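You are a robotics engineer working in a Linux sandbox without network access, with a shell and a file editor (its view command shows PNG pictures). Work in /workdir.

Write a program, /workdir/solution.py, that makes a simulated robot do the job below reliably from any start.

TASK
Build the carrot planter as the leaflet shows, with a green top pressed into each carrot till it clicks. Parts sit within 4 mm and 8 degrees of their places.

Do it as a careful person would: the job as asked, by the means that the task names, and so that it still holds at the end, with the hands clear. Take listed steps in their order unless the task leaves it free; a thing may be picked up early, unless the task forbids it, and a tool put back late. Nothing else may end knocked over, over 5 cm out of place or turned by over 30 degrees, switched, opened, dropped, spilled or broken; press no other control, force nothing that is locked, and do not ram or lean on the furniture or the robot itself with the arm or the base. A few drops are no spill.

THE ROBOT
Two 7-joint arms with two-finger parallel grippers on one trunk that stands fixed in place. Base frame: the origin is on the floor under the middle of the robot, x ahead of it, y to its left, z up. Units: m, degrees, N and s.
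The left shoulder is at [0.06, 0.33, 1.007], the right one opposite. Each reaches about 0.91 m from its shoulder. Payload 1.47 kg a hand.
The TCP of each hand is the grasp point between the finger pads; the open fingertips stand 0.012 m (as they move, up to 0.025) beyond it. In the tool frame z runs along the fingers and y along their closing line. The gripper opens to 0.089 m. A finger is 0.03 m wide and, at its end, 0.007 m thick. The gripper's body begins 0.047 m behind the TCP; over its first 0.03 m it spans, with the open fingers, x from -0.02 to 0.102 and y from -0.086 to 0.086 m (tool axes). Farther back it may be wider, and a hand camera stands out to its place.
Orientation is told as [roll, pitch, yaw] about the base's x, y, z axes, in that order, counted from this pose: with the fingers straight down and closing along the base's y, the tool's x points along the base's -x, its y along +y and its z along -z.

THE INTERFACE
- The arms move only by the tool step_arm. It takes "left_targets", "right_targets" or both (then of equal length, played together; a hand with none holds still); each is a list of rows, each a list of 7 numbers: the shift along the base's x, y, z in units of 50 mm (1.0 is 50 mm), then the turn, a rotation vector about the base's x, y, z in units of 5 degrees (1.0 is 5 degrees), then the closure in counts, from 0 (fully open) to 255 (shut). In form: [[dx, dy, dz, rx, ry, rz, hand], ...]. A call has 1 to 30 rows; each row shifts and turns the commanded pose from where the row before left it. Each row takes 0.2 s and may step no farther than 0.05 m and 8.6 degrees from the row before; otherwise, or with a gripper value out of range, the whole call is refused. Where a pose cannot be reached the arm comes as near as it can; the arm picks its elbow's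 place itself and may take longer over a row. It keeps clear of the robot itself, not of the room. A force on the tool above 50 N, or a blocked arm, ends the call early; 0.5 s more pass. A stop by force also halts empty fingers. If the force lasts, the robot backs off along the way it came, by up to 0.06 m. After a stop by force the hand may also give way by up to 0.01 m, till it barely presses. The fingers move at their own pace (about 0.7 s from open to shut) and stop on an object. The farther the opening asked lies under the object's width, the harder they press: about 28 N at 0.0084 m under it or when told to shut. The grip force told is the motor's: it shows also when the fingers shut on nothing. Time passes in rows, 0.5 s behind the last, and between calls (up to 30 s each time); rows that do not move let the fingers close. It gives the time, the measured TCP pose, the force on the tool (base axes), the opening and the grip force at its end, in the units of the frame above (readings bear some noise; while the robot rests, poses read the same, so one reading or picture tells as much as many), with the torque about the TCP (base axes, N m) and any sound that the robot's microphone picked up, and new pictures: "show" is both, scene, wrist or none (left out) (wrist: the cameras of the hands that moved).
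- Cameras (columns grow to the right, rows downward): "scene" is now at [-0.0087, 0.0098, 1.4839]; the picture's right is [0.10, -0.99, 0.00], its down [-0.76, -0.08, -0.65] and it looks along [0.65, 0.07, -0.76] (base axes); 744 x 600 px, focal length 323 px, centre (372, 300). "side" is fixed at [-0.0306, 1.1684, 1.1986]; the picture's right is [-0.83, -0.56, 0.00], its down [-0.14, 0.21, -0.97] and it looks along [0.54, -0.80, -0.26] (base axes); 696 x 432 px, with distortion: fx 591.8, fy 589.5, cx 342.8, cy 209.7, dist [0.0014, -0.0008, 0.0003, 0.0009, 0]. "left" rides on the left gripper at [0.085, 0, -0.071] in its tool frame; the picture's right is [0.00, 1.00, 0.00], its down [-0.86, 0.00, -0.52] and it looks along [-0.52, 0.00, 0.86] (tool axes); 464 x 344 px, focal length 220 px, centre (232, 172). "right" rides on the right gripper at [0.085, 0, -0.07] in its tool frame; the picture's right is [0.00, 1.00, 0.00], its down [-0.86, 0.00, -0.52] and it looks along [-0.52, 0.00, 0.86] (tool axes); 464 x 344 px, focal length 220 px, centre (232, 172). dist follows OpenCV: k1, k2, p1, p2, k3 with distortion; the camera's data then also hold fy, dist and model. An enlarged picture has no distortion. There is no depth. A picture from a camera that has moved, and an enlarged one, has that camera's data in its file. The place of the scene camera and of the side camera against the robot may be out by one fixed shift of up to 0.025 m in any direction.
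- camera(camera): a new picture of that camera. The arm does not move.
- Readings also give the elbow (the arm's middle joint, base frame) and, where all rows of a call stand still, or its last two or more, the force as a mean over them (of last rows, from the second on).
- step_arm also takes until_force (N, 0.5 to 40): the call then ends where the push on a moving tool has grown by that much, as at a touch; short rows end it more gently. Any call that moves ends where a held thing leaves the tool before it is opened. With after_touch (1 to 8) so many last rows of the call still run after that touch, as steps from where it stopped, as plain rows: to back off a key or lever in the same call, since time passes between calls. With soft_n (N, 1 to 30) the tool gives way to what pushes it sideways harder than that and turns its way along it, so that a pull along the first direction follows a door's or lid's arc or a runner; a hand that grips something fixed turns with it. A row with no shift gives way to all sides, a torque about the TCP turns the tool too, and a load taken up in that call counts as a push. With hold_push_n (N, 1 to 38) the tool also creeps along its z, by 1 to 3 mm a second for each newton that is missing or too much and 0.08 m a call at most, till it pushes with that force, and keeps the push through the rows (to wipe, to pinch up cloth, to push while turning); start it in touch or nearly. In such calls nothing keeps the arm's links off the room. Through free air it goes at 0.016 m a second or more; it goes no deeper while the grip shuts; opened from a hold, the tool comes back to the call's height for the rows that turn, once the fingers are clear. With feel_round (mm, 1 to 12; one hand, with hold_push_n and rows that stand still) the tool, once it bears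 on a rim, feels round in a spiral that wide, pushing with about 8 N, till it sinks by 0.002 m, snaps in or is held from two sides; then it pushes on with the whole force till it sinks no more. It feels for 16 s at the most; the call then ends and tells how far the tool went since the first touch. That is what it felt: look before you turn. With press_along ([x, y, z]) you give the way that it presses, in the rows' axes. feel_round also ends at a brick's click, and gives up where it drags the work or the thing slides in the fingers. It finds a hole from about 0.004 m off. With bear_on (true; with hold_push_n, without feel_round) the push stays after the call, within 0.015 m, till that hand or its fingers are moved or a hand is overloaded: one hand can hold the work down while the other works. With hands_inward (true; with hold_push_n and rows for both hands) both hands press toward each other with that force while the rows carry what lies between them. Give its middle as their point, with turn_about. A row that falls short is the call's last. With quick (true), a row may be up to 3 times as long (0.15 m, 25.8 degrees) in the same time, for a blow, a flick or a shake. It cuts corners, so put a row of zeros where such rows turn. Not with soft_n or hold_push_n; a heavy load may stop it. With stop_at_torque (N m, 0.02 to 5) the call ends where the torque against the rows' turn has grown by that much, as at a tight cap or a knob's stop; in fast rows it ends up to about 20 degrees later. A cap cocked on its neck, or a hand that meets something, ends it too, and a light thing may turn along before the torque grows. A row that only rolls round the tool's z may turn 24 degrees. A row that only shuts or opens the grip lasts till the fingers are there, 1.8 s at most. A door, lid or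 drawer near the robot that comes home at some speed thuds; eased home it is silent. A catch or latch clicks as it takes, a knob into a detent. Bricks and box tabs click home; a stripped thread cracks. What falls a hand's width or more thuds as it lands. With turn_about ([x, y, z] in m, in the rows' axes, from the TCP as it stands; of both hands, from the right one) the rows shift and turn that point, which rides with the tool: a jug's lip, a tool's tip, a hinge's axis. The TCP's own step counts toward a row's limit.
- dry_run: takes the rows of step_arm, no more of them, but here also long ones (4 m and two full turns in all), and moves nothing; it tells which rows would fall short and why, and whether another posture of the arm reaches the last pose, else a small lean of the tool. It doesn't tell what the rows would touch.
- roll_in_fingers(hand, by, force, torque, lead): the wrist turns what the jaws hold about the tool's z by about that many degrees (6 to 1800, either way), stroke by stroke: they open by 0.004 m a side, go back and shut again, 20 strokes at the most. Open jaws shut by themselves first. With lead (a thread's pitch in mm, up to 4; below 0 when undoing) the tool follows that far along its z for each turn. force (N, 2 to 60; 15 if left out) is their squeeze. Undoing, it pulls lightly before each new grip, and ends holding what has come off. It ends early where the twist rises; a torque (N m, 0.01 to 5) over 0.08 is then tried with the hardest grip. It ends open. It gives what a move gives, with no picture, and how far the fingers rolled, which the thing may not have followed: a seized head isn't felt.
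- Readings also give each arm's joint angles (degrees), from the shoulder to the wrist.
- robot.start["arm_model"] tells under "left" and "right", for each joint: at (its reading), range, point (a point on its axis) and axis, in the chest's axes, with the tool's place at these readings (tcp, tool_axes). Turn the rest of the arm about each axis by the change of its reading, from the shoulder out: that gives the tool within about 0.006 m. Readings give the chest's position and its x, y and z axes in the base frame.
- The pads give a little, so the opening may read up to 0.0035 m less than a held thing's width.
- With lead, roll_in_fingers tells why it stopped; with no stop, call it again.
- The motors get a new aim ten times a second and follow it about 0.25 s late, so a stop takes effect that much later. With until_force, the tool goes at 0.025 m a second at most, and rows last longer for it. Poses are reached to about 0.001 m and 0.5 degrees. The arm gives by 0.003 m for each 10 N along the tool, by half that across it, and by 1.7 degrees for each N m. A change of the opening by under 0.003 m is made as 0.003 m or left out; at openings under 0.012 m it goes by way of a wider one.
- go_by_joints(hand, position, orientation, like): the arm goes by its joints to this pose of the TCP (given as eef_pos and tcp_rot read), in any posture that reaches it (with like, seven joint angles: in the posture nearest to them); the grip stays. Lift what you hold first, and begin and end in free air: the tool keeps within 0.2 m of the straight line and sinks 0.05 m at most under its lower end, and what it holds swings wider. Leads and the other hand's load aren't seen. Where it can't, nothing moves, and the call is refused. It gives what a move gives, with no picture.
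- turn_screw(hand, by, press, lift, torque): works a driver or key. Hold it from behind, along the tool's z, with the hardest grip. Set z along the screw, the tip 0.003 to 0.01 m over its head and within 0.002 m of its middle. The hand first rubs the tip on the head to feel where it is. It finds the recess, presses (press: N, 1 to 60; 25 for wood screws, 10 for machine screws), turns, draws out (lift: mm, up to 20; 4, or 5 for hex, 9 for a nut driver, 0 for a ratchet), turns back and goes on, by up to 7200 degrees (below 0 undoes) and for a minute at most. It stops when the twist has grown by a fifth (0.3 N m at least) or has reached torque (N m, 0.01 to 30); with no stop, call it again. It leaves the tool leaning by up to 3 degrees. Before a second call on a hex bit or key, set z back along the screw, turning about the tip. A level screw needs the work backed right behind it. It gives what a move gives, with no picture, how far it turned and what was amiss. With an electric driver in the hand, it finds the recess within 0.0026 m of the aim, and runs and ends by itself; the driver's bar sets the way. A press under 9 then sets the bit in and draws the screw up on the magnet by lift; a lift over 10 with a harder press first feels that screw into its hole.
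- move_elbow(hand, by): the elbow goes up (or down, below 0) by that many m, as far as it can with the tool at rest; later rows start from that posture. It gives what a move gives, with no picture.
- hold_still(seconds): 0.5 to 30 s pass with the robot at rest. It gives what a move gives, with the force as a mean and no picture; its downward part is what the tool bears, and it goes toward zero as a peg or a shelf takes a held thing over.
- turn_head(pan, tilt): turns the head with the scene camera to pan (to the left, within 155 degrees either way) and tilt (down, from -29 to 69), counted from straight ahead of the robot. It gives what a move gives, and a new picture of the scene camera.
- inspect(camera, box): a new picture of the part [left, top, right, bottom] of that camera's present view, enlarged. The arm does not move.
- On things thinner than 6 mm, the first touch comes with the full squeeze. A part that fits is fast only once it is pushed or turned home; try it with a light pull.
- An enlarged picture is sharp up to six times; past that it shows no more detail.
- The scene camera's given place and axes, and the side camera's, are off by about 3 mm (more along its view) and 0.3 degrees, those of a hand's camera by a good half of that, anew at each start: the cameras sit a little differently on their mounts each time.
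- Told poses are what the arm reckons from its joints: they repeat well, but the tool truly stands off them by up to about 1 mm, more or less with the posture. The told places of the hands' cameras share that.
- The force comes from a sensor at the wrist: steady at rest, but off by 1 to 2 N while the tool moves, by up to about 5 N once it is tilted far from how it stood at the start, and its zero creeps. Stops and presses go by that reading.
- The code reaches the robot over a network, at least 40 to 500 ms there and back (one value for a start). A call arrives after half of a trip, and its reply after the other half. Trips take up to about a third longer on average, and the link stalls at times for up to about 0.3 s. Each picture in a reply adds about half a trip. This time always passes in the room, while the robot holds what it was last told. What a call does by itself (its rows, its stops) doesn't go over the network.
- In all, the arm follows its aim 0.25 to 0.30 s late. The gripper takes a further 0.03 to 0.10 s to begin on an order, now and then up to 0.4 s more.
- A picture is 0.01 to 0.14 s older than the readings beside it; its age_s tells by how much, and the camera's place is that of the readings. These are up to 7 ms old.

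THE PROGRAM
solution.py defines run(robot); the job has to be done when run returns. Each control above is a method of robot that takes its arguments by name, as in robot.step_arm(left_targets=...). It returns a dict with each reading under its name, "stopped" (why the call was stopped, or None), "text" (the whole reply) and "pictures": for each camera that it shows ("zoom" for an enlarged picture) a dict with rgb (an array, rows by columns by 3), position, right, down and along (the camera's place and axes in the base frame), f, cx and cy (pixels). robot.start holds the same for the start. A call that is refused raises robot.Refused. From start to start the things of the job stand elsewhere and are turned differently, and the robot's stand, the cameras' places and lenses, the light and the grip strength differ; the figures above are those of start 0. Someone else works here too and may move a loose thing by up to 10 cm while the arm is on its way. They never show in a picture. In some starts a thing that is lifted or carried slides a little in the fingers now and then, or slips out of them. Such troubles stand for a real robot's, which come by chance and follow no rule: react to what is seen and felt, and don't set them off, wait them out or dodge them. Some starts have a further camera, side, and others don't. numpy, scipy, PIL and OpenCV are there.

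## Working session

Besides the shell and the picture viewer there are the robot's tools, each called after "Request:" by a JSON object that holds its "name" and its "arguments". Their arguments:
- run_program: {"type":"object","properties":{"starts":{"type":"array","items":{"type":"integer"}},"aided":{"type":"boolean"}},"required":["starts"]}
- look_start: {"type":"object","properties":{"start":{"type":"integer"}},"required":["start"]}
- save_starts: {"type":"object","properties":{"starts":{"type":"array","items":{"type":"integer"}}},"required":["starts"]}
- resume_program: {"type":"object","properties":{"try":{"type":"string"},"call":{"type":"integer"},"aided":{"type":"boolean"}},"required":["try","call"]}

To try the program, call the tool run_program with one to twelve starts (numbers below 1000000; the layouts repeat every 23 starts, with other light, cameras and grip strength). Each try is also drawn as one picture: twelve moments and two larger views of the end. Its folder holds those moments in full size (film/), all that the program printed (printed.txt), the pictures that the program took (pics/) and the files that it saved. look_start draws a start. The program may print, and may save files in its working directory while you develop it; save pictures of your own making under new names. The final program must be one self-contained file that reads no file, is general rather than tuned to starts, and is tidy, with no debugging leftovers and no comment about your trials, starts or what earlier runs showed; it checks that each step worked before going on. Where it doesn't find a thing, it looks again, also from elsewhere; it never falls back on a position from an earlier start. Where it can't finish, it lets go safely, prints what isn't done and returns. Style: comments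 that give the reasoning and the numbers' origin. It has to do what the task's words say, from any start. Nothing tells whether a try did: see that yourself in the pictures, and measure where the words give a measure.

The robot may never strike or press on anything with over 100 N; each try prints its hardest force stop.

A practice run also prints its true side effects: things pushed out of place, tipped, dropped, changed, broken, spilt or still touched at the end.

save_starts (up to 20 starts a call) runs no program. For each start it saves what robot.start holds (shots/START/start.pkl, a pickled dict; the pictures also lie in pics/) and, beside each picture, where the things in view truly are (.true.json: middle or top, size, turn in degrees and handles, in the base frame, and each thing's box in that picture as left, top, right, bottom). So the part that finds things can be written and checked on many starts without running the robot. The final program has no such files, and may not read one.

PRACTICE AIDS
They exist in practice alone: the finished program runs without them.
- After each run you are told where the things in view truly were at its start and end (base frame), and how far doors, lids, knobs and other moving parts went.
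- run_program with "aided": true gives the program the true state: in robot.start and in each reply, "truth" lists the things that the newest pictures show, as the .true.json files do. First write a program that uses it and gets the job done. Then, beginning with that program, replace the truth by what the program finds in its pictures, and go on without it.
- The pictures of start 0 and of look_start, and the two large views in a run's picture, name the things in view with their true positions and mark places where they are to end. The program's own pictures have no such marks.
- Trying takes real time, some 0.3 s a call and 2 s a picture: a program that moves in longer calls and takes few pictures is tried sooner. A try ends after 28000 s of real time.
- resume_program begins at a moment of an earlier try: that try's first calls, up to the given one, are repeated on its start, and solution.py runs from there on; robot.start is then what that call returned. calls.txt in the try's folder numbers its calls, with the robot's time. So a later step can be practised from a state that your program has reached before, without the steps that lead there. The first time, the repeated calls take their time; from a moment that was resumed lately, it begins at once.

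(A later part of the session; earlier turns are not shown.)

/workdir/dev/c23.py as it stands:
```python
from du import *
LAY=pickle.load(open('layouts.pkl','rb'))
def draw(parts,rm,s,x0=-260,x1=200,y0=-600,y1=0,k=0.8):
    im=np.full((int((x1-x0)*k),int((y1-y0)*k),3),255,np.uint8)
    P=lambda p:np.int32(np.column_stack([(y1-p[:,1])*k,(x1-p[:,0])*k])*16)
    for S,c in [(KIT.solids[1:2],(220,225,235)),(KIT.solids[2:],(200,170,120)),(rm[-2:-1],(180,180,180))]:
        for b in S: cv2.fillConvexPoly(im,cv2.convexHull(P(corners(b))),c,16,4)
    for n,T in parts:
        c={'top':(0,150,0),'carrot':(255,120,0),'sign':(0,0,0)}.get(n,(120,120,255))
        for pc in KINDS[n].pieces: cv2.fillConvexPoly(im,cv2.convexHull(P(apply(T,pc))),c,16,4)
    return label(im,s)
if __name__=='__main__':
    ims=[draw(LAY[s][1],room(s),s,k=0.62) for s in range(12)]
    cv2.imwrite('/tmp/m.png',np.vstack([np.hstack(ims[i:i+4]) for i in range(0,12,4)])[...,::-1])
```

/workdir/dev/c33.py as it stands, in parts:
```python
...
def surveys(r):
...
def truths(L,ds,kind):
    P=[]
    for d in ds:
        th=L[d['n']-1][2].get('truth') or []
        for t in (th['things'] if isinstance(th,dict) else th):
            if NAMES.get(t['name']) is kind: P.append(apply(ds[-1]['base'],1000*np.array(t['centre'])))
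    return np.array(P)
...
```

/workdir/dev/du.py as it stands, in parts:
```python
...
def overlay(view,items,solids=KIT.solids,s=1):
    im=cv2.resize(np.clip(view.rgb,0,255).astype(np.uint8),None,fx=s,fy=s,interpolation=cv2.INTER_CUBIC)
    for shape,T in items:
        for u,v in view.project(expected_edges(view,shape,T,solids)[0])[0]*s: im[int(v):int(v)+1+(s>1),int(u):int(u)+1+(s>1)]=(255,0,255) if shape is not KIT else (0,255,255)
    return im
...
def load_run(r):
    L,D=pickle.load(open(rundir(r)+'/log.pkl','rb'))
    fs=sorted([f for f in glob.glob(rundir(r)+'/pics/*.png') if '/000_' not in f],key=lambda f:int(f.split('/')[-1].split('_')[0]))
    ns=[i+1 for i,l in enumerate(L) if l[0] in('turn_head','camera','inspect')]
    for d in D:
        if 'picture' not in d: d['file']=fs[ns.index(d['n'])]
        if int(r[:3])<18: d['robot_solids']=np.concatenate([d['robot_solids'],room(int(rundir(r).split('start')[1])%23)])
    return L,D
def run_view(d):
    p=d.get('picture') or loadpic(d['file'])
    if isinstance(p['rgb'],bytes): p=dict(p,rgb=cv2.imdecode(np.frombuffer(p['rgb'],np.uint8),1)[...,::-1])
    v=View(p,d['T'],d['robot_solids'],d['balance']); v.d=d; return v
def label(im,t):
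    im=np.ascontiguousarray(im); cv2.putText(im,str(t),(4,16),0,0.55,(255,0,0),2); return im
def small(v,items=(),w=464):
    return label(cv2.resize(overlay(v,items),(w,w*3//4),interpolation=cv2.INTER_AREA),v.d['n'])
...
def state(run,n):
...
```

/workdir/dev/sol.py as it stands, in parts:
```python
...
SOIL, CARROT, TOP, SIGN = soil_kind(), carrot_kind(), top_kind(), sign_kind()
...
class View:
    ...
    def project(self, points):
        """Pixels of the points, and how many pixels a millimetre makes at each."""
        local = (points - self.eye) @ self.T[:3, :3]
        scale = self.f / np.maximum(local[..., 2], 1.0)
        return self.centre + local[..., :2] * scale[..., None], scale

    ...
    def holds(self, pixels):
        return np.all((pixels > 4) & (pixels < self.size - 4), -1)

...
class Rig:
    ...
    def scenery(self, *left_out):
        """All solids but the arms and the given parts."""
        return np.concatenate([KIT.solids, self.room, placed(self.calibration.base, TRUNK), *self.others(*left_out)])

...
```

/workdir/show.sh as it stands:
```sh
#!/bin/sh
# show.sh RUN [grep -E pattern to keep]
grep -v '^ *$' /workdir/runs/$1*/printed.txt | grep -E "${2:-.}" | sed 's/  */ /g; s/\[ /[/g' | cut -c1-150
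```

Request:
{"name": "run_program", "arguments": {"starts": [47,48,55], "aided": true}}

```text
start 47: the program ran to its end; ended at 1380 s after 710 calls; force stops 0; side effects: none; picture: runs/028_start47/film.png
truly, at the start (base frame, m): long side panel middle [0.593, -0.004, 0.775], turned -89.0 degrees; short end panel middle [0.55, 0.245, 0.775], turned -89.0 degrees; long side panel middle [0.547, -0.005, 0.775], turned -89.0 degrees; short end panel middle [0.549, 0.325, 0.775], turned -89.0 degrees; soil board middle [0.483, -0.006, 0.764], turned -89.0 degrees; wooden carrot middle [0.866, 0.388, 0.752], turned -27.0 degrees; wooden carrot middle [0.496, 0.389, 0.76], turned 127.0 degrees; wooden carrot middle [0.585, 0.362, 0.76], turned -2.0 degrees; wooden carrot middle [0.497, 0.183, 0.76], turned -73.0 degrees; wooden carrot middle [0.8, 0.213, 0.752], turned -21.0 degrees; garden sign middle [0.736, -0.291, 0.811], turned -89.0 degrees; carrot top middle [0.684, -0.349, 0.754], turned 25.0 degrees; carrot top middle [0.782, -0.261, 0.75], turned -36.0 degrees; carrot top middle [0.79, -0.32, 0.75], turned -86.0 degrees; carrot top middle [0.702, -0.303, 0.754], turned -27.0 degrees; carrot top middle [0.54, -0.311, 0.754], turned -177.0 degrees
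truly, at the end (base frame, m): long side panel middle [0.711, 0.018, 0.791], turned -89.0 degrees; short end panel middle [0.683, 0.141, 0.791], turned 1.0 degrees; long side panel middle [0.659, 0.016, 0.791], turned -89.0 degrees; short end panel middle [0.687, -0.106, 0.791], turned -179.0 degrees; soil board middle [0.685, 0.017, 0.822], turned -89.0 degrees; wooden carrot middle [0.683, 0.101, 0.806], turned 150.0 degrees; wooden carrot middle [0.685, 0.017, 0.806], turned 116.0 degrees; wooden carrot middle [0.684, 0.059, 0.806], turned 76.0 degrees; wooden carrot middle [0.686, -0.025, 0.806], turned 142.0 degrees; wooden carrot middle [0.687, -0.067, 0.806], turned 6.0 degrees; garden sign middle [0.736, -0.291, 0.811], turned -89.0 degrees; carrot top middle [0.685, -0.35, 0.754], turned 26.0 degrees; carrot top middle [0.782, -0.261, 0.75], turned -36.0 degrees; carrot top middle [0.79, -0.32, 0.75], turned -86.0 degrees; carrot top middle [0.702, -0.303, 0.754], turned -27.0 degrees; carrot top middle [0.685, 0.017, 0.876], turned 91.0 degrees
(most recent call last):
  File "solution.py", line 2187, in run
    else: _run(robot)
          ~~~~^^^^^^^
  File "solution.py", line 2087, in run
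    build(rig)
    ~~~~~^^^^^
  File "solution.py", line 2047, in build
    take_stock(rig, min(setbacks / 3, 1))
    ~~~~~~~~~~^^^^^^^^^^^^^^^^^^^^^^^^^^^
  File "solution.py", line 2203, in take_stock
    if STOCKS[0] > 7: raise RuntimeError("limit")
                      ^^^^^^^^^^^^^^^^^^^^^^^^^^^
RuntimeError: limit

calls 710 real in calls 823 cpu 156

start 48: the program ran to its end; ended at 1555 s after 961 calls; force stops 0; side effects: none; picture: runs/028_start48/film.png
truly, at the start (base frame, m): long side panel middle [0.624, 0.126, 0.775], turned -87.0 degrees; short end panel middle [0.572, 0.374, 0.775], turned -87.0 degrees; long side panel middle [0.578, 0.124, 0.775], turned -87.0 degrees; short end panel middle [0.568, 0.454, 0.775], turned -87.0 degrees; soil board middle [0.514, 0.12, 0.764], turned -87.0 degrees; wooden carrot middle [0.464, 0.29, 0.76], turned 48.0 degrees; wooden carrot middle [0.469, 0.416, 0.76], turned -85.0 degrees; wooden carrot middle [0.483, 0.476, 0.76], turned -122.0 degrees; wooden carrot middle [0.61, 0.376, 0.76], turned 165.0 degrees; wooden carrot middle [0.603, 0.65, 0.752], turned 80.0 degrees; garden sign middle [0.776, -0.156, 0.811], turned -87.0 degrees; carrot top middle [0.828, -0.144, 0.75], turned -119.0 degrees; carrot top middle [0.589, -0.203, 0.754], turned -14.0 degrees; carrot top middle [0.857, -0.215, 0.746], turned 123.0 degrees; carrot top middle [0.725, -0.217, 0.754], turned 166.0 degrees; carrot top middle [0.581, -0.136, 0.754], turned -20.0 degrees
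truly, at the end (base frame, m): long side panel middle [0.741, 0.151, 0.791], turned -87.0 degrees; short end panel middle [0.721, 0.028, 0.791], turned 3.0 degrees; long side panel middle [0.689, 0.149, 0.791], turned -87.0 degrees; short end panel middle [0.708, 0.274, 0.791], turned 3.0 degrees; soil board middle [0.715, 0.151, 0.822], turned 93.0 degrees; wooden carrot middle [0.714, 0.15, 0.806], turned 15.0 degrees; wooden carrot middle [0.713, 0.193, 0.806], turned 22.0 degrees; wooden carrot middle [0.719, 0.067, 0.806], turned 69.0 degrees; wooden carrot middle [0.71, 0.235, 0.806], turned 40.0 degrees; wooden carrot middle [0.717, 0.109, 0.806], turned -142.0 degrees; garden sign middle [0.724, -0.015, 0.827], turned -86.0 degrees; carrot top middle [0.71, 0.235, 0.876], turned 93.0 degrees; carrot top middle [0.717, 0.109, 0.876], turned 93.0 degrees; carrot top middle [0.713, 0.193, 0.876], turned 93.0 degrees; carrot top middle [0.714, 0.15, 0.876], turned 93.0 degrees; carrot top middle [0.719, 0.067, 0.876], turned 93.0 degrees
ed [ 0.1 -0.   0.1] [-0. -0.  0.] err [-0.13 -0.16  0.87] 0
  [961] seen 1v 13/45 top [ -0.  -63.8  98.8] tilt 0.2 share 0.97 moved [ 0.2 -0.1  0.2] [ 0.1 -0.  -0. ] err [-0.15  0.53  1.03] 0
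  [961] seen 1v 12/45 top [  0.4 -22.5  98.6] tilt 0.2 share 1.00 moved [ 0.1 -0.   0.1] [-0. -0.  0.] err [-0.11 -0.23  0.83] 0
  [961] seen 1v 1/44 sign [   0.5 -146.9   15.7] tilt 0.1 share 0.90 moved [-0.1 -0.  -0.1] [0. 0. 0.] err [-0.26 -0.32  0.46] 0
The planter is built.
calls 961 real in calls 1126 cpu 113

start 55: the program ran to its end; ended at 1262 s after 864 calls; force stops 0; side effects: none; picture: runs/028_start55/film.png
truly, at the start (base frame, m): long side panel middle [0.608, -0.093, 0.775], turned -96.0 degrees; short end panel middle [0.596, 0.16, 0.775], turned -96.0 degrees; long side panel middle [0.563, -0.088, 0.775], turned -96.0 degrees; short end panel middle [0.604, 0.239, 0.775], turned -96.0 degrees; soil board middle [0.499, -0.082, 0.764], turned -96.0 degrees; wooden carrot middle [0.56, 0.286, 0.76], turned -157.0 degrees; wooden carrot middle [0.631, 0.222, 0.76], turned 12.0 degrees; wooden carrot middle [0.482, 0.148, 0.76], turned 104.0 degrees; wooden carrot middle [0.666, 0.179, 0.76], turned -12.0 degrees; wooden carrot middle [0.654, 0.386, 0.752], turned 120.0 degrees; garden sign middle [0.715, -0.396, 0.811], turned -96.0 degrees; carrot top middle [0.63, -0.342, 0.78], turned -96.0 degrees; carrot top middle [0.671, -0.406, 0.754], turned -165.0 degrees; carrot top middle [0.618, -0.461, 0.78], turned -96.0 degrees; carrot top middle [0.765, -0.351, 0.751], turned 143.0 degrees; carrot top middle [0.67, -0.454, 0.754], turned -54.0 degrees
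truly, at the end (base frame, m): long side panel middle [0.728, -0.085, 0.791], turned -96.0 degrees; short end panel middle [0.714, 0.04, 0.791], turned -6.0 degrees; long side panel middle [0.676, -0.079, 0.791], turned -96.0 degrees; short end panel middle [0.69, -0.205, 0.791], turned 174.0 degrees; soil board middle [0.703, -0.082, 0.822], turned -96.0 degrees; wooden carrot middle [0.711, 0.001, 0.806], turned 91.0 degrees; wooden carrot middle [0.698, -0.124, 0.806], turned -155.0 degrees; wooden carrot middle [0.707, -0.041, 0.806], turned 101.0 degrees; wooden carrot middle [0.694, -0.166, 0.806], turned -70.0 degrees; wooden carrot middle [0.702, -0.082, 0.806], turned 91.0 degrees; garden sign middle [0.685, -0.248, 0.827], turned -96.0 degrees; carrot top middle [0.707, -0.041, 0.876], turned 84.0 degrees; carrot top middle [0.698, -0.124, 0.876], turned 84.0 degrees; carrot top middle [0.711, 0.001, 0.876], turned -96.0 degrees; carrot top middle [0.694, -0.166, 0.876], turned 84.0 degrees; carrot top middle [0.702, -0.082, 0.876], turned 84.0 degrees
[ 0.  -0.1 -0.1] [ 0.1 -0.  -0. ] err [-0.43  0.05  0.6 ] 0
  [864] seen 1v 12/45 top [ 0.1 20.4 99.1] tilt 0.3 share 0.98 moved [ 0.   0.1 -0. ] [-0. -0.  0.] err [-0.17 -0.61  0.67] 0
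  [864] seen 1v 11/45 top [  0.5 104.3  99.1] tilt 0.2 share 0.92 moved [-0.1 -0.  -0.1] [-0. -0. -0.] err [-0.16 -0.09  0.68] 0
  [864] seen 1v 13/44 sign [   1.  -146.7   16.1] tilt 0.6 share 0.80 moved [ 0.2 -0.2 -0. ] [-0.1 -0.1 -0. ] err [ 0.06 -0.63  0.26] 0
The planter is built.
calls 864 real in calls 936 cpu 122
```

```bash
cd /workdir; python dev/sumry.py 028
```

```text
028_start47: | 33 side l6 10>10 c4 | 64 side l6 10>10 c4 | 99 end l6 40>40 c16 | 127 end l6 1>0 c13 | 159 soil l58 20>20 c6 | 193 carrot l29 6>80 c10 | 222 carrot r29 56>30 c10 | 258 carrot l29 11>80 c15 | 290*carrot l26 30>5 c11 | 309 carrot l29 16>70 c12 | 337*carrot l29 30>5 c16 | 358 carrot l29 6>80 c10 | 390*top r60 3>3 c12 | 413 top r32 3>90 c10 Pl F18 | 463*top r3 9>3 c18 (471 grip [0.0, 3.0, 1.0, -0.8, -0.1]) {Setback: the jaws haven't closed well on the top} | 501*top r3 10>3 c19 (506 seen top 2v 61/61 s0.60 mv[-0.1 -0.1 -0.1]) (510 grip [0.0, 3.0, 1.0, -0.8, -0.2]) {Setback: the jaws haven't closed well on the top} | 539*top r3 10>3 c20 (543 seen top 2v 62/62 s0.61 mv[-0.1 -0.1 -0.2]) (547 grip [0.0, 3.0, 1.0, -1.0, -0.6]) {Setback: the jaws haven't closed well on the top} {[578] stock top [97. -319. 2.] [92. -297. 50.]} | 578*top r3 10>3 c25 (587 grip [0.0, 3.0, 0.9, -1.5, -0.7]) {Setback: the jaws haven't closed well on the top} {[617] stock top [92. -297. 50.] [97. -319. 3.]} | 617*top r3 10>3 c24 (621 seen top 2v 56/58 s0.62 mv[0.5 0.5 -0.2]) (625 grip [0.0, 3.0, 1.0, -1.2, 0.9]) {Setback: the jaws haven't closed well on the top} | 659*top r3 9>3 c25 (668 grip [0.0, 3.0, 0.8, -1.6, -0.5]) {Setback: the jaws haven't closed well on the top} | 699*top r3 9>3 c26 (704 seen top 2v 56/56 s0.62 mv[0.4 0.3 0. ]) (708 grip [0.0, 3.0, 0.8, -1.6, -0.9]) {Setback: the jaws haven't closed well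 on the top} {Traceback (most recent call last):} {File "solution.py", line 2187, in run} {else: _run(robot)} {~~~~^^^^^^^} {File "solution.py", line 2087, in run} {build(rig)} {~~~~~^^^^^} {File "solution.py", line 2047, in build} {take_stock(rig, min(setbacks / 3, 1))} {~~~~~~~~~~^^^^^^^^^^^^^^^^^^^^^^^^^^^} {File "solution.py", line 2203, in take_stock} {if STOCKS[0] > 7: raise RuntimeError("limit")} {^^^^^^^^^^^^^^^^^^^^^^^^^^^} {RuntimeError: limit} {calls 710 real in calls 823 cpu 156}
028_start48: | 32 side l6 1>0 c4 (62 seen side 3v -7/81 s0.94 mv[1.8 -0.1 0.3]) | 62 side l6 2>0 c2 | 94 end l6 19>20 c16 | 125 end l6 1>0 c13 | 154 soil l58 0>0 c3 (177 miss) (183 miss) (189 miss) (195 miss) (201 miss) (208 miss) (214 miss) (220 miss) (226 miss) (232 miss) (238 miss) (244 miss) (250 miss) (256 miss) {Setback: the soil board doesn't go in} | 295 soil l58 10>10 c8 | 326 carrot l29 67>20 c9 | 362 carrot l29 50>40 c11 | 391 carrot l29 50>40 c10 | 419 carrot l29 34>70 c12 | 450 carrot l29 44>50 c13 | 481*top r60 2>3 c12 (488 seen top 2v 104/106 s0.84 mv[-2.3 0.9 1. ]) | 500 top l32 3>90 c10 Pl F19 | 551*top r60 4>3 c12 | 567 top l32 5>90 c11 Pl F17 | 621*top r60 11>10 c17 | 644 top r32 3>90 c15 {Setback: the top sits too awry in the fingers} | 696 top r32 2>90 c20 (703 seen top 2v 101/101 s0.83 mv[-2.4 1. 2.4]) Pl F17 | 746*top r14 56>57 c19 | 770 top l32 7>100 c13 Pl F17 | 823*sign r10 71>20 c15 (831 seen sign 2v 38/64 s0.83 mv[2.3 0.3 -0.6]) | 846*top r14 31>43 c18 | 863 top l32 4>90 c11 Pl F15 | 917 sign l72 3>90 c16 (926 seen sign 2v 28/89 s0.95 mv[-0.4 0.3 4.6]) {The planter is built.} {calls 961 real in calls 1126 cpu 113}
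028_start55: {[34] stock side panel [-138. 0. 27.] [-136. -0. 28.]} | 34 side r6 10>10 c4 | 63 side r6 11>10 c4 (94 down 5.86) (95 down 5.86) (100 hand 3v s0.82 [-0.8 0.3 -5.3][0.2 -0.1 -0.1]) | 113 end l6 20>20 c16 | 142 end r6 40>40 c18 | 171 soil r58 20>20 c5 | 205 carrot l29 56>30 c9 | 237 carrot l29 30>70 c10 | 265 carrot l29 42>80 c12 | 298*carrot l22 6>5 c12 (307 grip [19.9, 22.5, -0.1, -0.1, 0.4]) | 316 carrot r29 45>40 c11 {REFUSED 330 the carrot has left the fingers} {Setback: the carrot has left the fingers} | 360 carrot r29 17>70 c14 {394 SHOVE carrot [-63. 277. 13.] by [3. -46. -0.] t5 turn 3 c12 596.5} (406 off [7.3, 3.0]) | 406*carrot l18 8>5 c15 | 428 carrot r29 17>70 c15 | 464 top r8 20>20 c5 Pr F17 | 509 top r8 20>20 c6 Pr F17 | 556*top r33 5>3 c12 (566 grip [31.1, 33.0, 0.3, 1.0, 0.8]) (575 off [6.6, 9.5]) | 575 top r32 4>90 c10 {REFUSED 585 the top has left the fingers} {Setback: the top has left the fingers} | 617 top r32 3>90 c13 Pr F16 | 668*sign r10 50>40 c16 | 689*top r60 5>3 c9 | 706 top r32 3>90 c11 Pr F15 | 755*top r60 14>30 c13 | 775 top r32 4>90 c10 Pr F15 | 823 sign r72 0>90 c16 {The planter is built.} {calls 864 real in calls 936 cpu 122}
```

```bash
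cd /workdir; ./show.sh 028_start48 "\[(1[6-9].|20.|31.|32[0-6])\]" | cut -c1-135; cd dev; python calls.py 028_start48 175 184; python calls.py 028_start47 466 472; cat > c57.py <<'E'
from du import *
L,D=load_run('028_start47'); rig=state('028_start47',501)
top=min([p for p in rig.parts if p.kind is TOP and p.T is not None],key=lambda p:np.linalg.norm(p.middle-(97,-319,2))); print(top.T.round(2))
print([(d['n'],d['camera']) for d in D if 463<d['n']<512])
th=L[505][2]['truth']; print([t for t in (th['things'] if isinstance(th,dict) else th) if t['name']=='carrot top'][:4])
V=[run_view(d) for d in D if d['n'] in (505,506)]
from c23 import draw
cv2.imwrite('/tmp/m.png',np.hstack([small(v,[(TOP,top.T)],480) for v in V]+[draw([(p.kind.name,p.T) for p in rig.parts if p.T is not None],rig.room,'',-60,180,-420,-200,1.5)])[...,::-1])
E
python c57.py
```

```text
 [160] seen 2v 75/93 soil board [-202.2 0. 12.2] tilt 0.3 share 1.00 moved [-0.1 0.1 -0.1] [-0. -0.1 -0. ] err [-0.57 0.42 0.63] 0
 [163] short by [-0.4 -0.6 0.1] [0.1 0.1 0.2] [0. 0. 0.]
 [164] gripped 58.0 58 [-0. -0.2 0.2]
 [165] lifted 58.0
 [172] in hand 3v 1 soil board [-0.5 19.7 117.9] tilt 179.6 share 0.92 moved [-0. -0.1 0.2] [-0.1 0.1 -0.1] err [-0.25 -0.29 0.44] 0
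 [176] in hand 3v 1 soil board [0.2 20. 93. ] tilt 179.9 share 0.91 moved [0.1 0.2 -0.2] [-0. 0. -0.] err [-0.52 0.05 0.52] 0
 [177] ENTER False [0. 0.] -0.73 0.4
 [182] in hand 3v 1 soil board [0.1 20. 93.5] tilt 179.8 share 0.91 moved [0.3 -0.1 0.1] [0. 0. 0.] err [0.35 0.07 1.04] 0
 [183] ENTER False [0. 0.] -1.6 0.3
 [188] in hand 3v 1 soil board [1.2 19.9 93.3] tilt 179.8 share 0.90 moved [-0.3 -0.1 0. ] [0. 0. 0.] err [-0.51 0. 0.86] 0
 [189] ENTER False [1.2 0. ] 0.12 1.0
 [194] in hand 3v 1 soil board [-1. 19.9 92.8] tilt 179.8 share 0.91 moved [0.2 0.1 -0.1] [-0. -0. -0.1] err [0.29 -0.15 0.36] 0
 [195] ENTER False [-1.2 0. ] -0.09 1.1
 [200] in hand 3v 1 soil board [0.4 20.8 92.8] tilt 179.8 share 0.90 moved [0. 0. 0.2] [-0. -0. 0.1] err [-0.37 -0.08 0.33] 0
 [201] ENTER False [0.6 1. ] -0.42 1.4
 [206] in hand 3v 1 soil board [-1. 19.2 93.1] tilt 179.9 share 0.91 moved [-0. -0.3 -0.2] [0.1 -0. -0. ] err [0.29 0.15 0.65] 0
 [208] ENTER False [-0.6 -1. ] 0.01 1.6
 [314] in hand 3v 1 soil board [0.1 19.8 110.2] tilt 0.1 share 0.91 moved [-0.2 -0.1 0.3] [0. 0.3 -0.1] err [0.36 -0.08 0.52] 0
 [318] in hand 3v 1 soil board [0. 20.3 84.8] tilt 0.3 share 0.92 moved [0.4 0.2 -0. ] [-0. 0.1 -0. ] err [0.34 0.43 0.07] 0
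 [319] ENTER True [0. 0.] -4.8 0.1
 [321] down 0.4 0.0 [-0.5 0. 0.4]
 [326] seen 3v 33/116 soil board [0.3 19.9 70.1] tilt 0.5 share 0.92 moved [0.3 -0.1 0.1] [0. 0.5 -0.2] err [-0.36 0.16 0.39] 0
177 step l t306.1 at [ 0.4 20.1 98.8] n13 ask [-0. -0. -7.5] [0. 0. 0.] got [ 0.1 -0. -3.7] [ 0.1 -0. -0. ] until=2.5 F[-0.4 0.1 0.3] o58.0 STOP
178 step l t307.0 at [ -0. 20.4 103. ] n1 ask [0. 0. 3.7] [ 0. -0. 0.] got [-0.5 0.2 4.2] [-0.1 0. 0. ] F[-0.1 0.2 -0.2] o58.0
179 step l t308.0 at [ -0. 20.3 102.9] n1 ask [-0.1 -0.2 0. ] [ 0. -0. 0.] got [-0. -0.1 -0.1] [0. 0. 0.] until=4 F[-0.1 0.1 -0.4] o58.0
183 step l t312.4 at [ 0.4 20. 97.8] n14 ask [-0. -0. -8.] [ 0. -0. 0.] got [ 0.5 -0.2 -5.1] [-0. -0.1 0.1] until=2.5 F[-0.4 0.2 -0.1] o58.0 STOP
184 step l t313.4 at [ 0.3 20.1 103. ] n1 ask [0. 0. 4.6] [-0. -0. 0.] got [-0.2 0.1 5.2] [-0. -0. -0.1] F[-0.2 0.1 -0.3] o58.0
468 step r t910.5 at [ -7.3 -335. 67.9] n5 ask [ -0.6 2.2 -24. ] [ 0.4 0.2 -0.5] got [ 0. 2.3 -24.1] [-0. -0.1 -0.5] until=8 F[ 1.1 -0.6 -0.1] o11.2
469 step r t911.8 at [ -7.7 -334. 60.2] n2 ask [-0.5 0.9 -7.9] [0. 0. 0.] got [-0.4 1. -7.7] [0. 0. 0.] until=8 F[ 1.4 -0.7 -0.4] o11.2
470 step r t915.6 at [ -9.2 -331.6 38.6] n14 ask [ -1.2 2.6 -21.8] [0. 0. 0.] got [ -1.5 2.3 -21.6] [0. 0. 0.] until=2.5 F[ 1. -0.8 -0.1] o11.2
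471 step r t916.9 at [ -9.2 -331.2 38.7] n1 ask [0. 0. 0.] [0. 0. 0.] got [-0.1 0.4 0.1] [ 0.3 0. -0. ] F[ 1. -0.8 -0.1] o0.0
472 step r t918.2 at [ -9.4 -331.5 37.4] n1 ask [0. 0. 0.] [0. 0. 0.] got [-0.1 -0.3 -1.3] [0. 0. 0.] F[ 0.9 -1. -0.2] o12.0
[[  -0.18    0.06   -0.98  126.  ]
 [  -0.06   -1.     -0.05 -317.7 ]
 [  -0.98    0.05    0.18   -3.22]
 [   0.      0.      0.      1.  ]]
[(466, 'right'), (467, 'scene'), (478, 'left'), (481, 'left'), (483, 'left'), (485, 'left'), (491, 'right'), (493, 'right'), (495, 'right'), (497, 'right'), (499, 'scene'), (500, 'scene'), (501, 'scene'), (505, 'right'), (506, 'scene')]
[{'name': 'carrot top', 'centre': [0.684, -0.349, 0.754], 'size': [0.032, 0.014, 0.06], 'yaw': 25.0, 'tilt': 93, 'foot_top_z': [0.744, 0.763]}, {'name': 'carrot top', 'centre': [0.782, -0.261, 0.75], 'size': [0.032, 0.014, 0.06], 'yaw': -36.0, 'tilt': 80, 'foot_top_z': [0.735, 0.766]}, {'name': 'carrot top', 'centre': [0.79, -0.32, 0.75], 'size': [0.032, 0.014, 0.06], 'yaw': -86.0, 'tilt': 81, 'foot_top_z': [0.738, 0.762]}, {'name': 'carrot top', 'centre': [0.702, -0.303, 0.754], 'size': [0.032, 0.014, 0.06], 'yaw': -27.0, 'tilt': 93, 'foot_top_z': [0.744, 0.763]}]
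```

View /tmp/m.png

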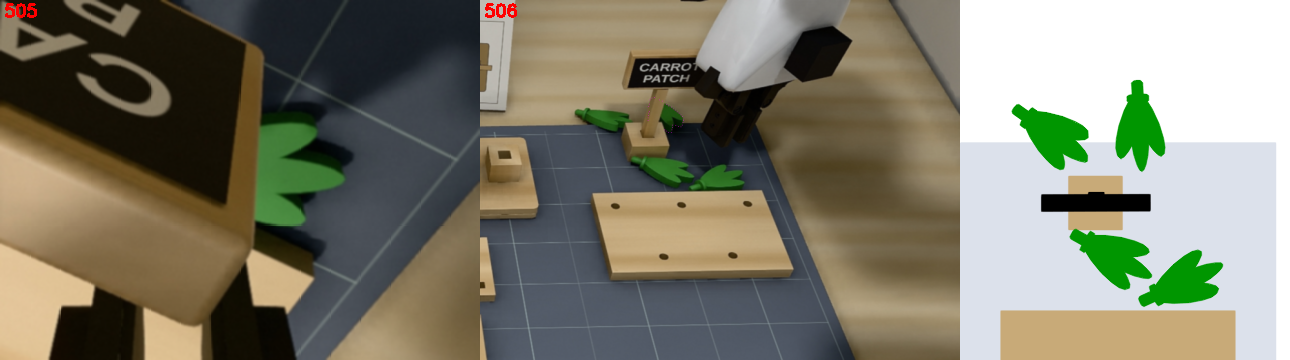

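```bash
cd /workdir; ./show.sh 028_start47 "\[(467|506|543|58.)\] seen"; cd dev; cat > c57.py <<'E'
from c33 import *
L,S=surveys('028_start47'); L,D=load_run('028_start47'); rig=state('028_start47',501)
top=min([p for p in rig.parts if p.kind is TOP and p.T is not None],key=lambda p:np.linalg.norm(p.middle-(-9,-345,2))); print(top.T.round(2))
print(truths(L,S[1],TOP)[:4].round(1))
V=[run_view(d) for d in S[1]]+[run_view(d) for d in D if d['n'] in (505,506)]; ims=[]
for v in V:
    c,s=v.project(top.middle)
    if v.holds(c):
        k=max(1,int(2.4/s+.5)); im=overlay(v,[(TOP,top.T)],rig.scenery(top),k); h=int(42*s*k)
        ims.append(label(cv2.resize(cv2.getRectSubPix(im,(2*h,2*h),tuple(c*k)),(200,200),interpolation=cv2.INTER_AREA),v.d['n']))
cv2.imwrite('/tmp/m.png',np.hstack(ims)[...,::-1])
E
python c57.py
```

```text
 [467] seen 2v 53/53 top [-20.5 -320.2 11.2] tilt 97.5 share 0.71 moved [0.6 0.1 -0. ] [0.4 0.2 -0.5] err [-0.39 -0.73 0.49] 93
 [506] seen 2v 61/61 top [-21.1 -320.3 12. ] tilt 98.2 share 0.60 moved [-0.1 -0.1 -0.1] [0.2 0. 0.6] err [-0.52 -0.69 0.95] 93
 [543] seen 2v 62/62 top [-20.9 -320.3 11.8] tilt 97.9 share 0.61 moved [-0.1 -0.1 -0.2] [0.3 -0.1 0.7] err [-0.26 -0.82 1.02] 93
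 [583] seen 2v 66/67 top [-19.1 -319.8 11.1] tilt 97.5 share 0.77 moved [0.6 0.8 -0. ] [0.1 -0.9 -1.3] err [0.51 -0.83 0.47] 93
[[  -0.16    0.9     0.41  -20.98]
 [   0.08    0.42   -0.9  -320.15]
 [  -0.98   -0.11   -0.14   12.17]
 [   0.      0.      0.      1.  ]]
[[  -8.1 -346.5    6.8]
 [  91.7 -260.5    2.8]
 [  98.5 -319.7    2.8]
 [  10.8 -300.9    6.8]]
```

View /tmp/m.png

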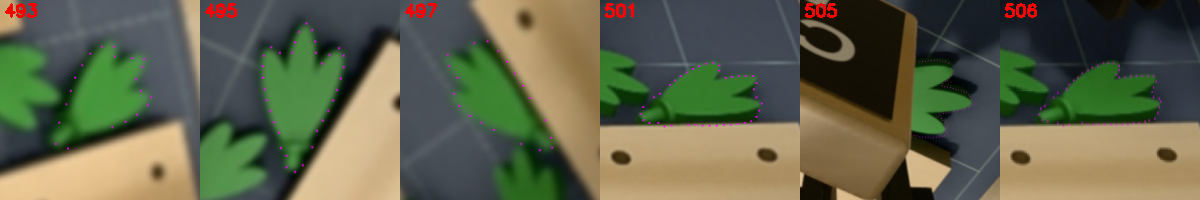

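```bash
cd /workdir/dev; cat > c58.py <<'E'
from du import *
L,D=load_run('028_start48'); rows=[]
for ns in ((174,175,176),(316,317,318)):
    V=[run_view(d) for d in D if d['n'] in ns]
    rows.append(np.hstack([small(v,[],440) for v in V]))
cv2.imwrite('/tmp/m.png',np.vstack(rows)[...,::-1])
for n in (176,177,182,183,189,195,201,208,214,220,256,318):
    r=L[n-1][2];th=r.get('truth') or []
    print(n,r.get('left_moment'),r.get('left_ft_force'),r.get('left_tcp_rot'),[(t['name'][:5],t['yaw'],t['foot_top_z']) for t in (th['things'] if isinstance(th,dict) else th) if 'panel' in t['name'] or 'soil' in t['name']])
for d in D:
    if d['n'] in (180,186,192,324): T=[T for k,T in d['parts'] if k=='soil board'][0]; print(d['n'],np.degrees(np.arctan2(T[1,0],T[0,0])).round(2))
E
python c58.py | cut -c1-330; ../show.sh 028_start48 "ENTER" | sed -n 11,18p
```

```text
176 None None None [('long ', -87.0, [0.764, 0.818]), ('short', 3.0, [0.764, 0.818]), ('long ', -87.0, [0.764, 0.818]), ('short', 3.0, [0.764, 0.818]), ('soil ', -87.0, [0.832, 0.841])]
177 [0.03, -0.04, 0.01] [-0.4, 0.1, 0.3] [-0.1, -0.4, 92.9] [('long ', -87.0, [0.764, 0.818]), ('short', 3.0, [0.764, 0.818]), ('long ', -87.0, [0.764, 0.818]), ('short', 3.0, [0.764, 0.818]), ('soil ', -87.0, [0.829, 0.838])]
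182 None None None [('long ', -87.0, [0.764, 0.818]), ('short', 3.0, [0.764, 0.818]), ('long ', -87.0, [0.764, 0.818]), ('short', 3.0, [0.764, 0.818]), ('soil ', -87.0, [0.833, 0.842])]
183 [-0.03, -0.04, 0.02] [-0.4, 0.2, -0.1] [-0.2, -0.3, 93.0] [('long ', -87.0, [0.764, 0.818]), ('short', 3.0, [0.764, 0.818]), ('long ', -87.0, [0.764, 0.818]), ('short', 3.0, [0.764, 0.818]), ('soil ', -87.0, [0.828, 0.837])]
189 [-0.13, -0.04, 0.02] [-0.1, 0.3, 0.7] [-0.2, -0.1, 93.0] [('long ', -87.0, [0.764, 0.818]), ('short', 3.0, [0.764, 0.818]), ('long ', -87.0, [0.764, 0.818]), ('short', 3.0, [0.764, 0.818]), ('soil ', -87.0, [0.83, 0.838])]
195 [-0.15, -0.01, -0.02] [-0.3, 0.3, 0.8] [-0.1, -0.1, 92.9] [('long ', -87.0, [0.764, 0.818]), ('short', 3.0, [0.764, 0.818]), ('long ', -87.0, [0.764, 0.818]), ('short', 3.0, [0.764, 0.818]), ('soil ', -87.0, [0.83, 0.838])]
201 [0.13, -0.01, -0.02] [-0.1, 0.0, 1.1] [0.0, -0.5, 92.9] [('long ', -87.0, [0.764, 0.818]), ('short', 3.0, [0.764, 0.818]), ('long ', -87.0, [0.764, 0.818]), ('short', 3.0, [0.764, 0.818]), ('soil ', -87.0, [0.828, 0.838])]
208 [-0.16, 0.02, -0.03] [-0.4, 0.5, 1.2] [-0.9, 0.1, 92.8] [('long ', -87.0, [0.764, 0.818]), ('short', 3.0, [0.764, 0.818]), ('long ', -87.0, [0.764, 0.818]), ('short', 3.0, [0.764, 0.818]), ('soil ', -87.0, [0.829, 0.839])]
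214 [-0.09, 0.0, 0.02] [0.1, 0.2, 0.7] [-0.3, -0.1, 92.9] [('long ', -87.0, [0.764, 0.818]), ('short', 3.0, [0.764, 0.818]), ('long ', -87.0, [0.764, 0.818]), ('short', 3.0, [0.764, 0.818]), ('soil ', -87.0, [0.83, 0.838])]
220 [-0.12, 0.0, -0.01] [-0.3, 0.2, 0.7] [-0.3, 0.0, 92.9] [('long ', -87.0, [0.764, 0.818]), ('short', 3.0, [0.764, 0.818]), ('long ', -87.0, [0.764, 0.818]), ('short', 3.0, [0.764, 0.818]), ('soil ', -87.0, [0.83, 0.838])]
256 [-0.11, -0.05, 0.0] [-0.5, 0.2, 0.7] [-0.3, -0.1, 92.9] [('long ', -87.0, [0.764, 0.818]), ('short', 3.0, [0.764, 0.818]), ('long ', -87.0, [0.764, 0.818]), ('short', 3.0, [0.764, 0.818]), ('soil ', -87.0, [0.83, 0.838])]
318 None None None [('long ', -87.0, [0.764, 0.818]), ('short', 3.0, [0.764, 0.818]), ('long ', -87.0, [0.764, 0.818]), ('short', 3.0, [0.764, 0.818]), ('soil ', 93.0, [0.833, 0.841])]
180 179.77
186 179.77
192 179.9
324 180.0
 [214] ENTER False [-0.6 1. ] -0.06 0.9
 [220] ENTER False [0.6 -1. ] 0.29 0.9
 [226] ENTER False [1.9 1.1] 0.61 1.0
 [232] ENTER False [0. 2.2] -0.74 1.6
 [238] ENTER False [-1.9 1.1] 0.88 1.1
 [244] ENTER False [-1.9 -1.1] 0.33 0.9
 [250] ENTER False [-0. -2.2] 0.23 0.8
 [256] ENTER False [1.9 -1.1] 0.27 1.1
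```

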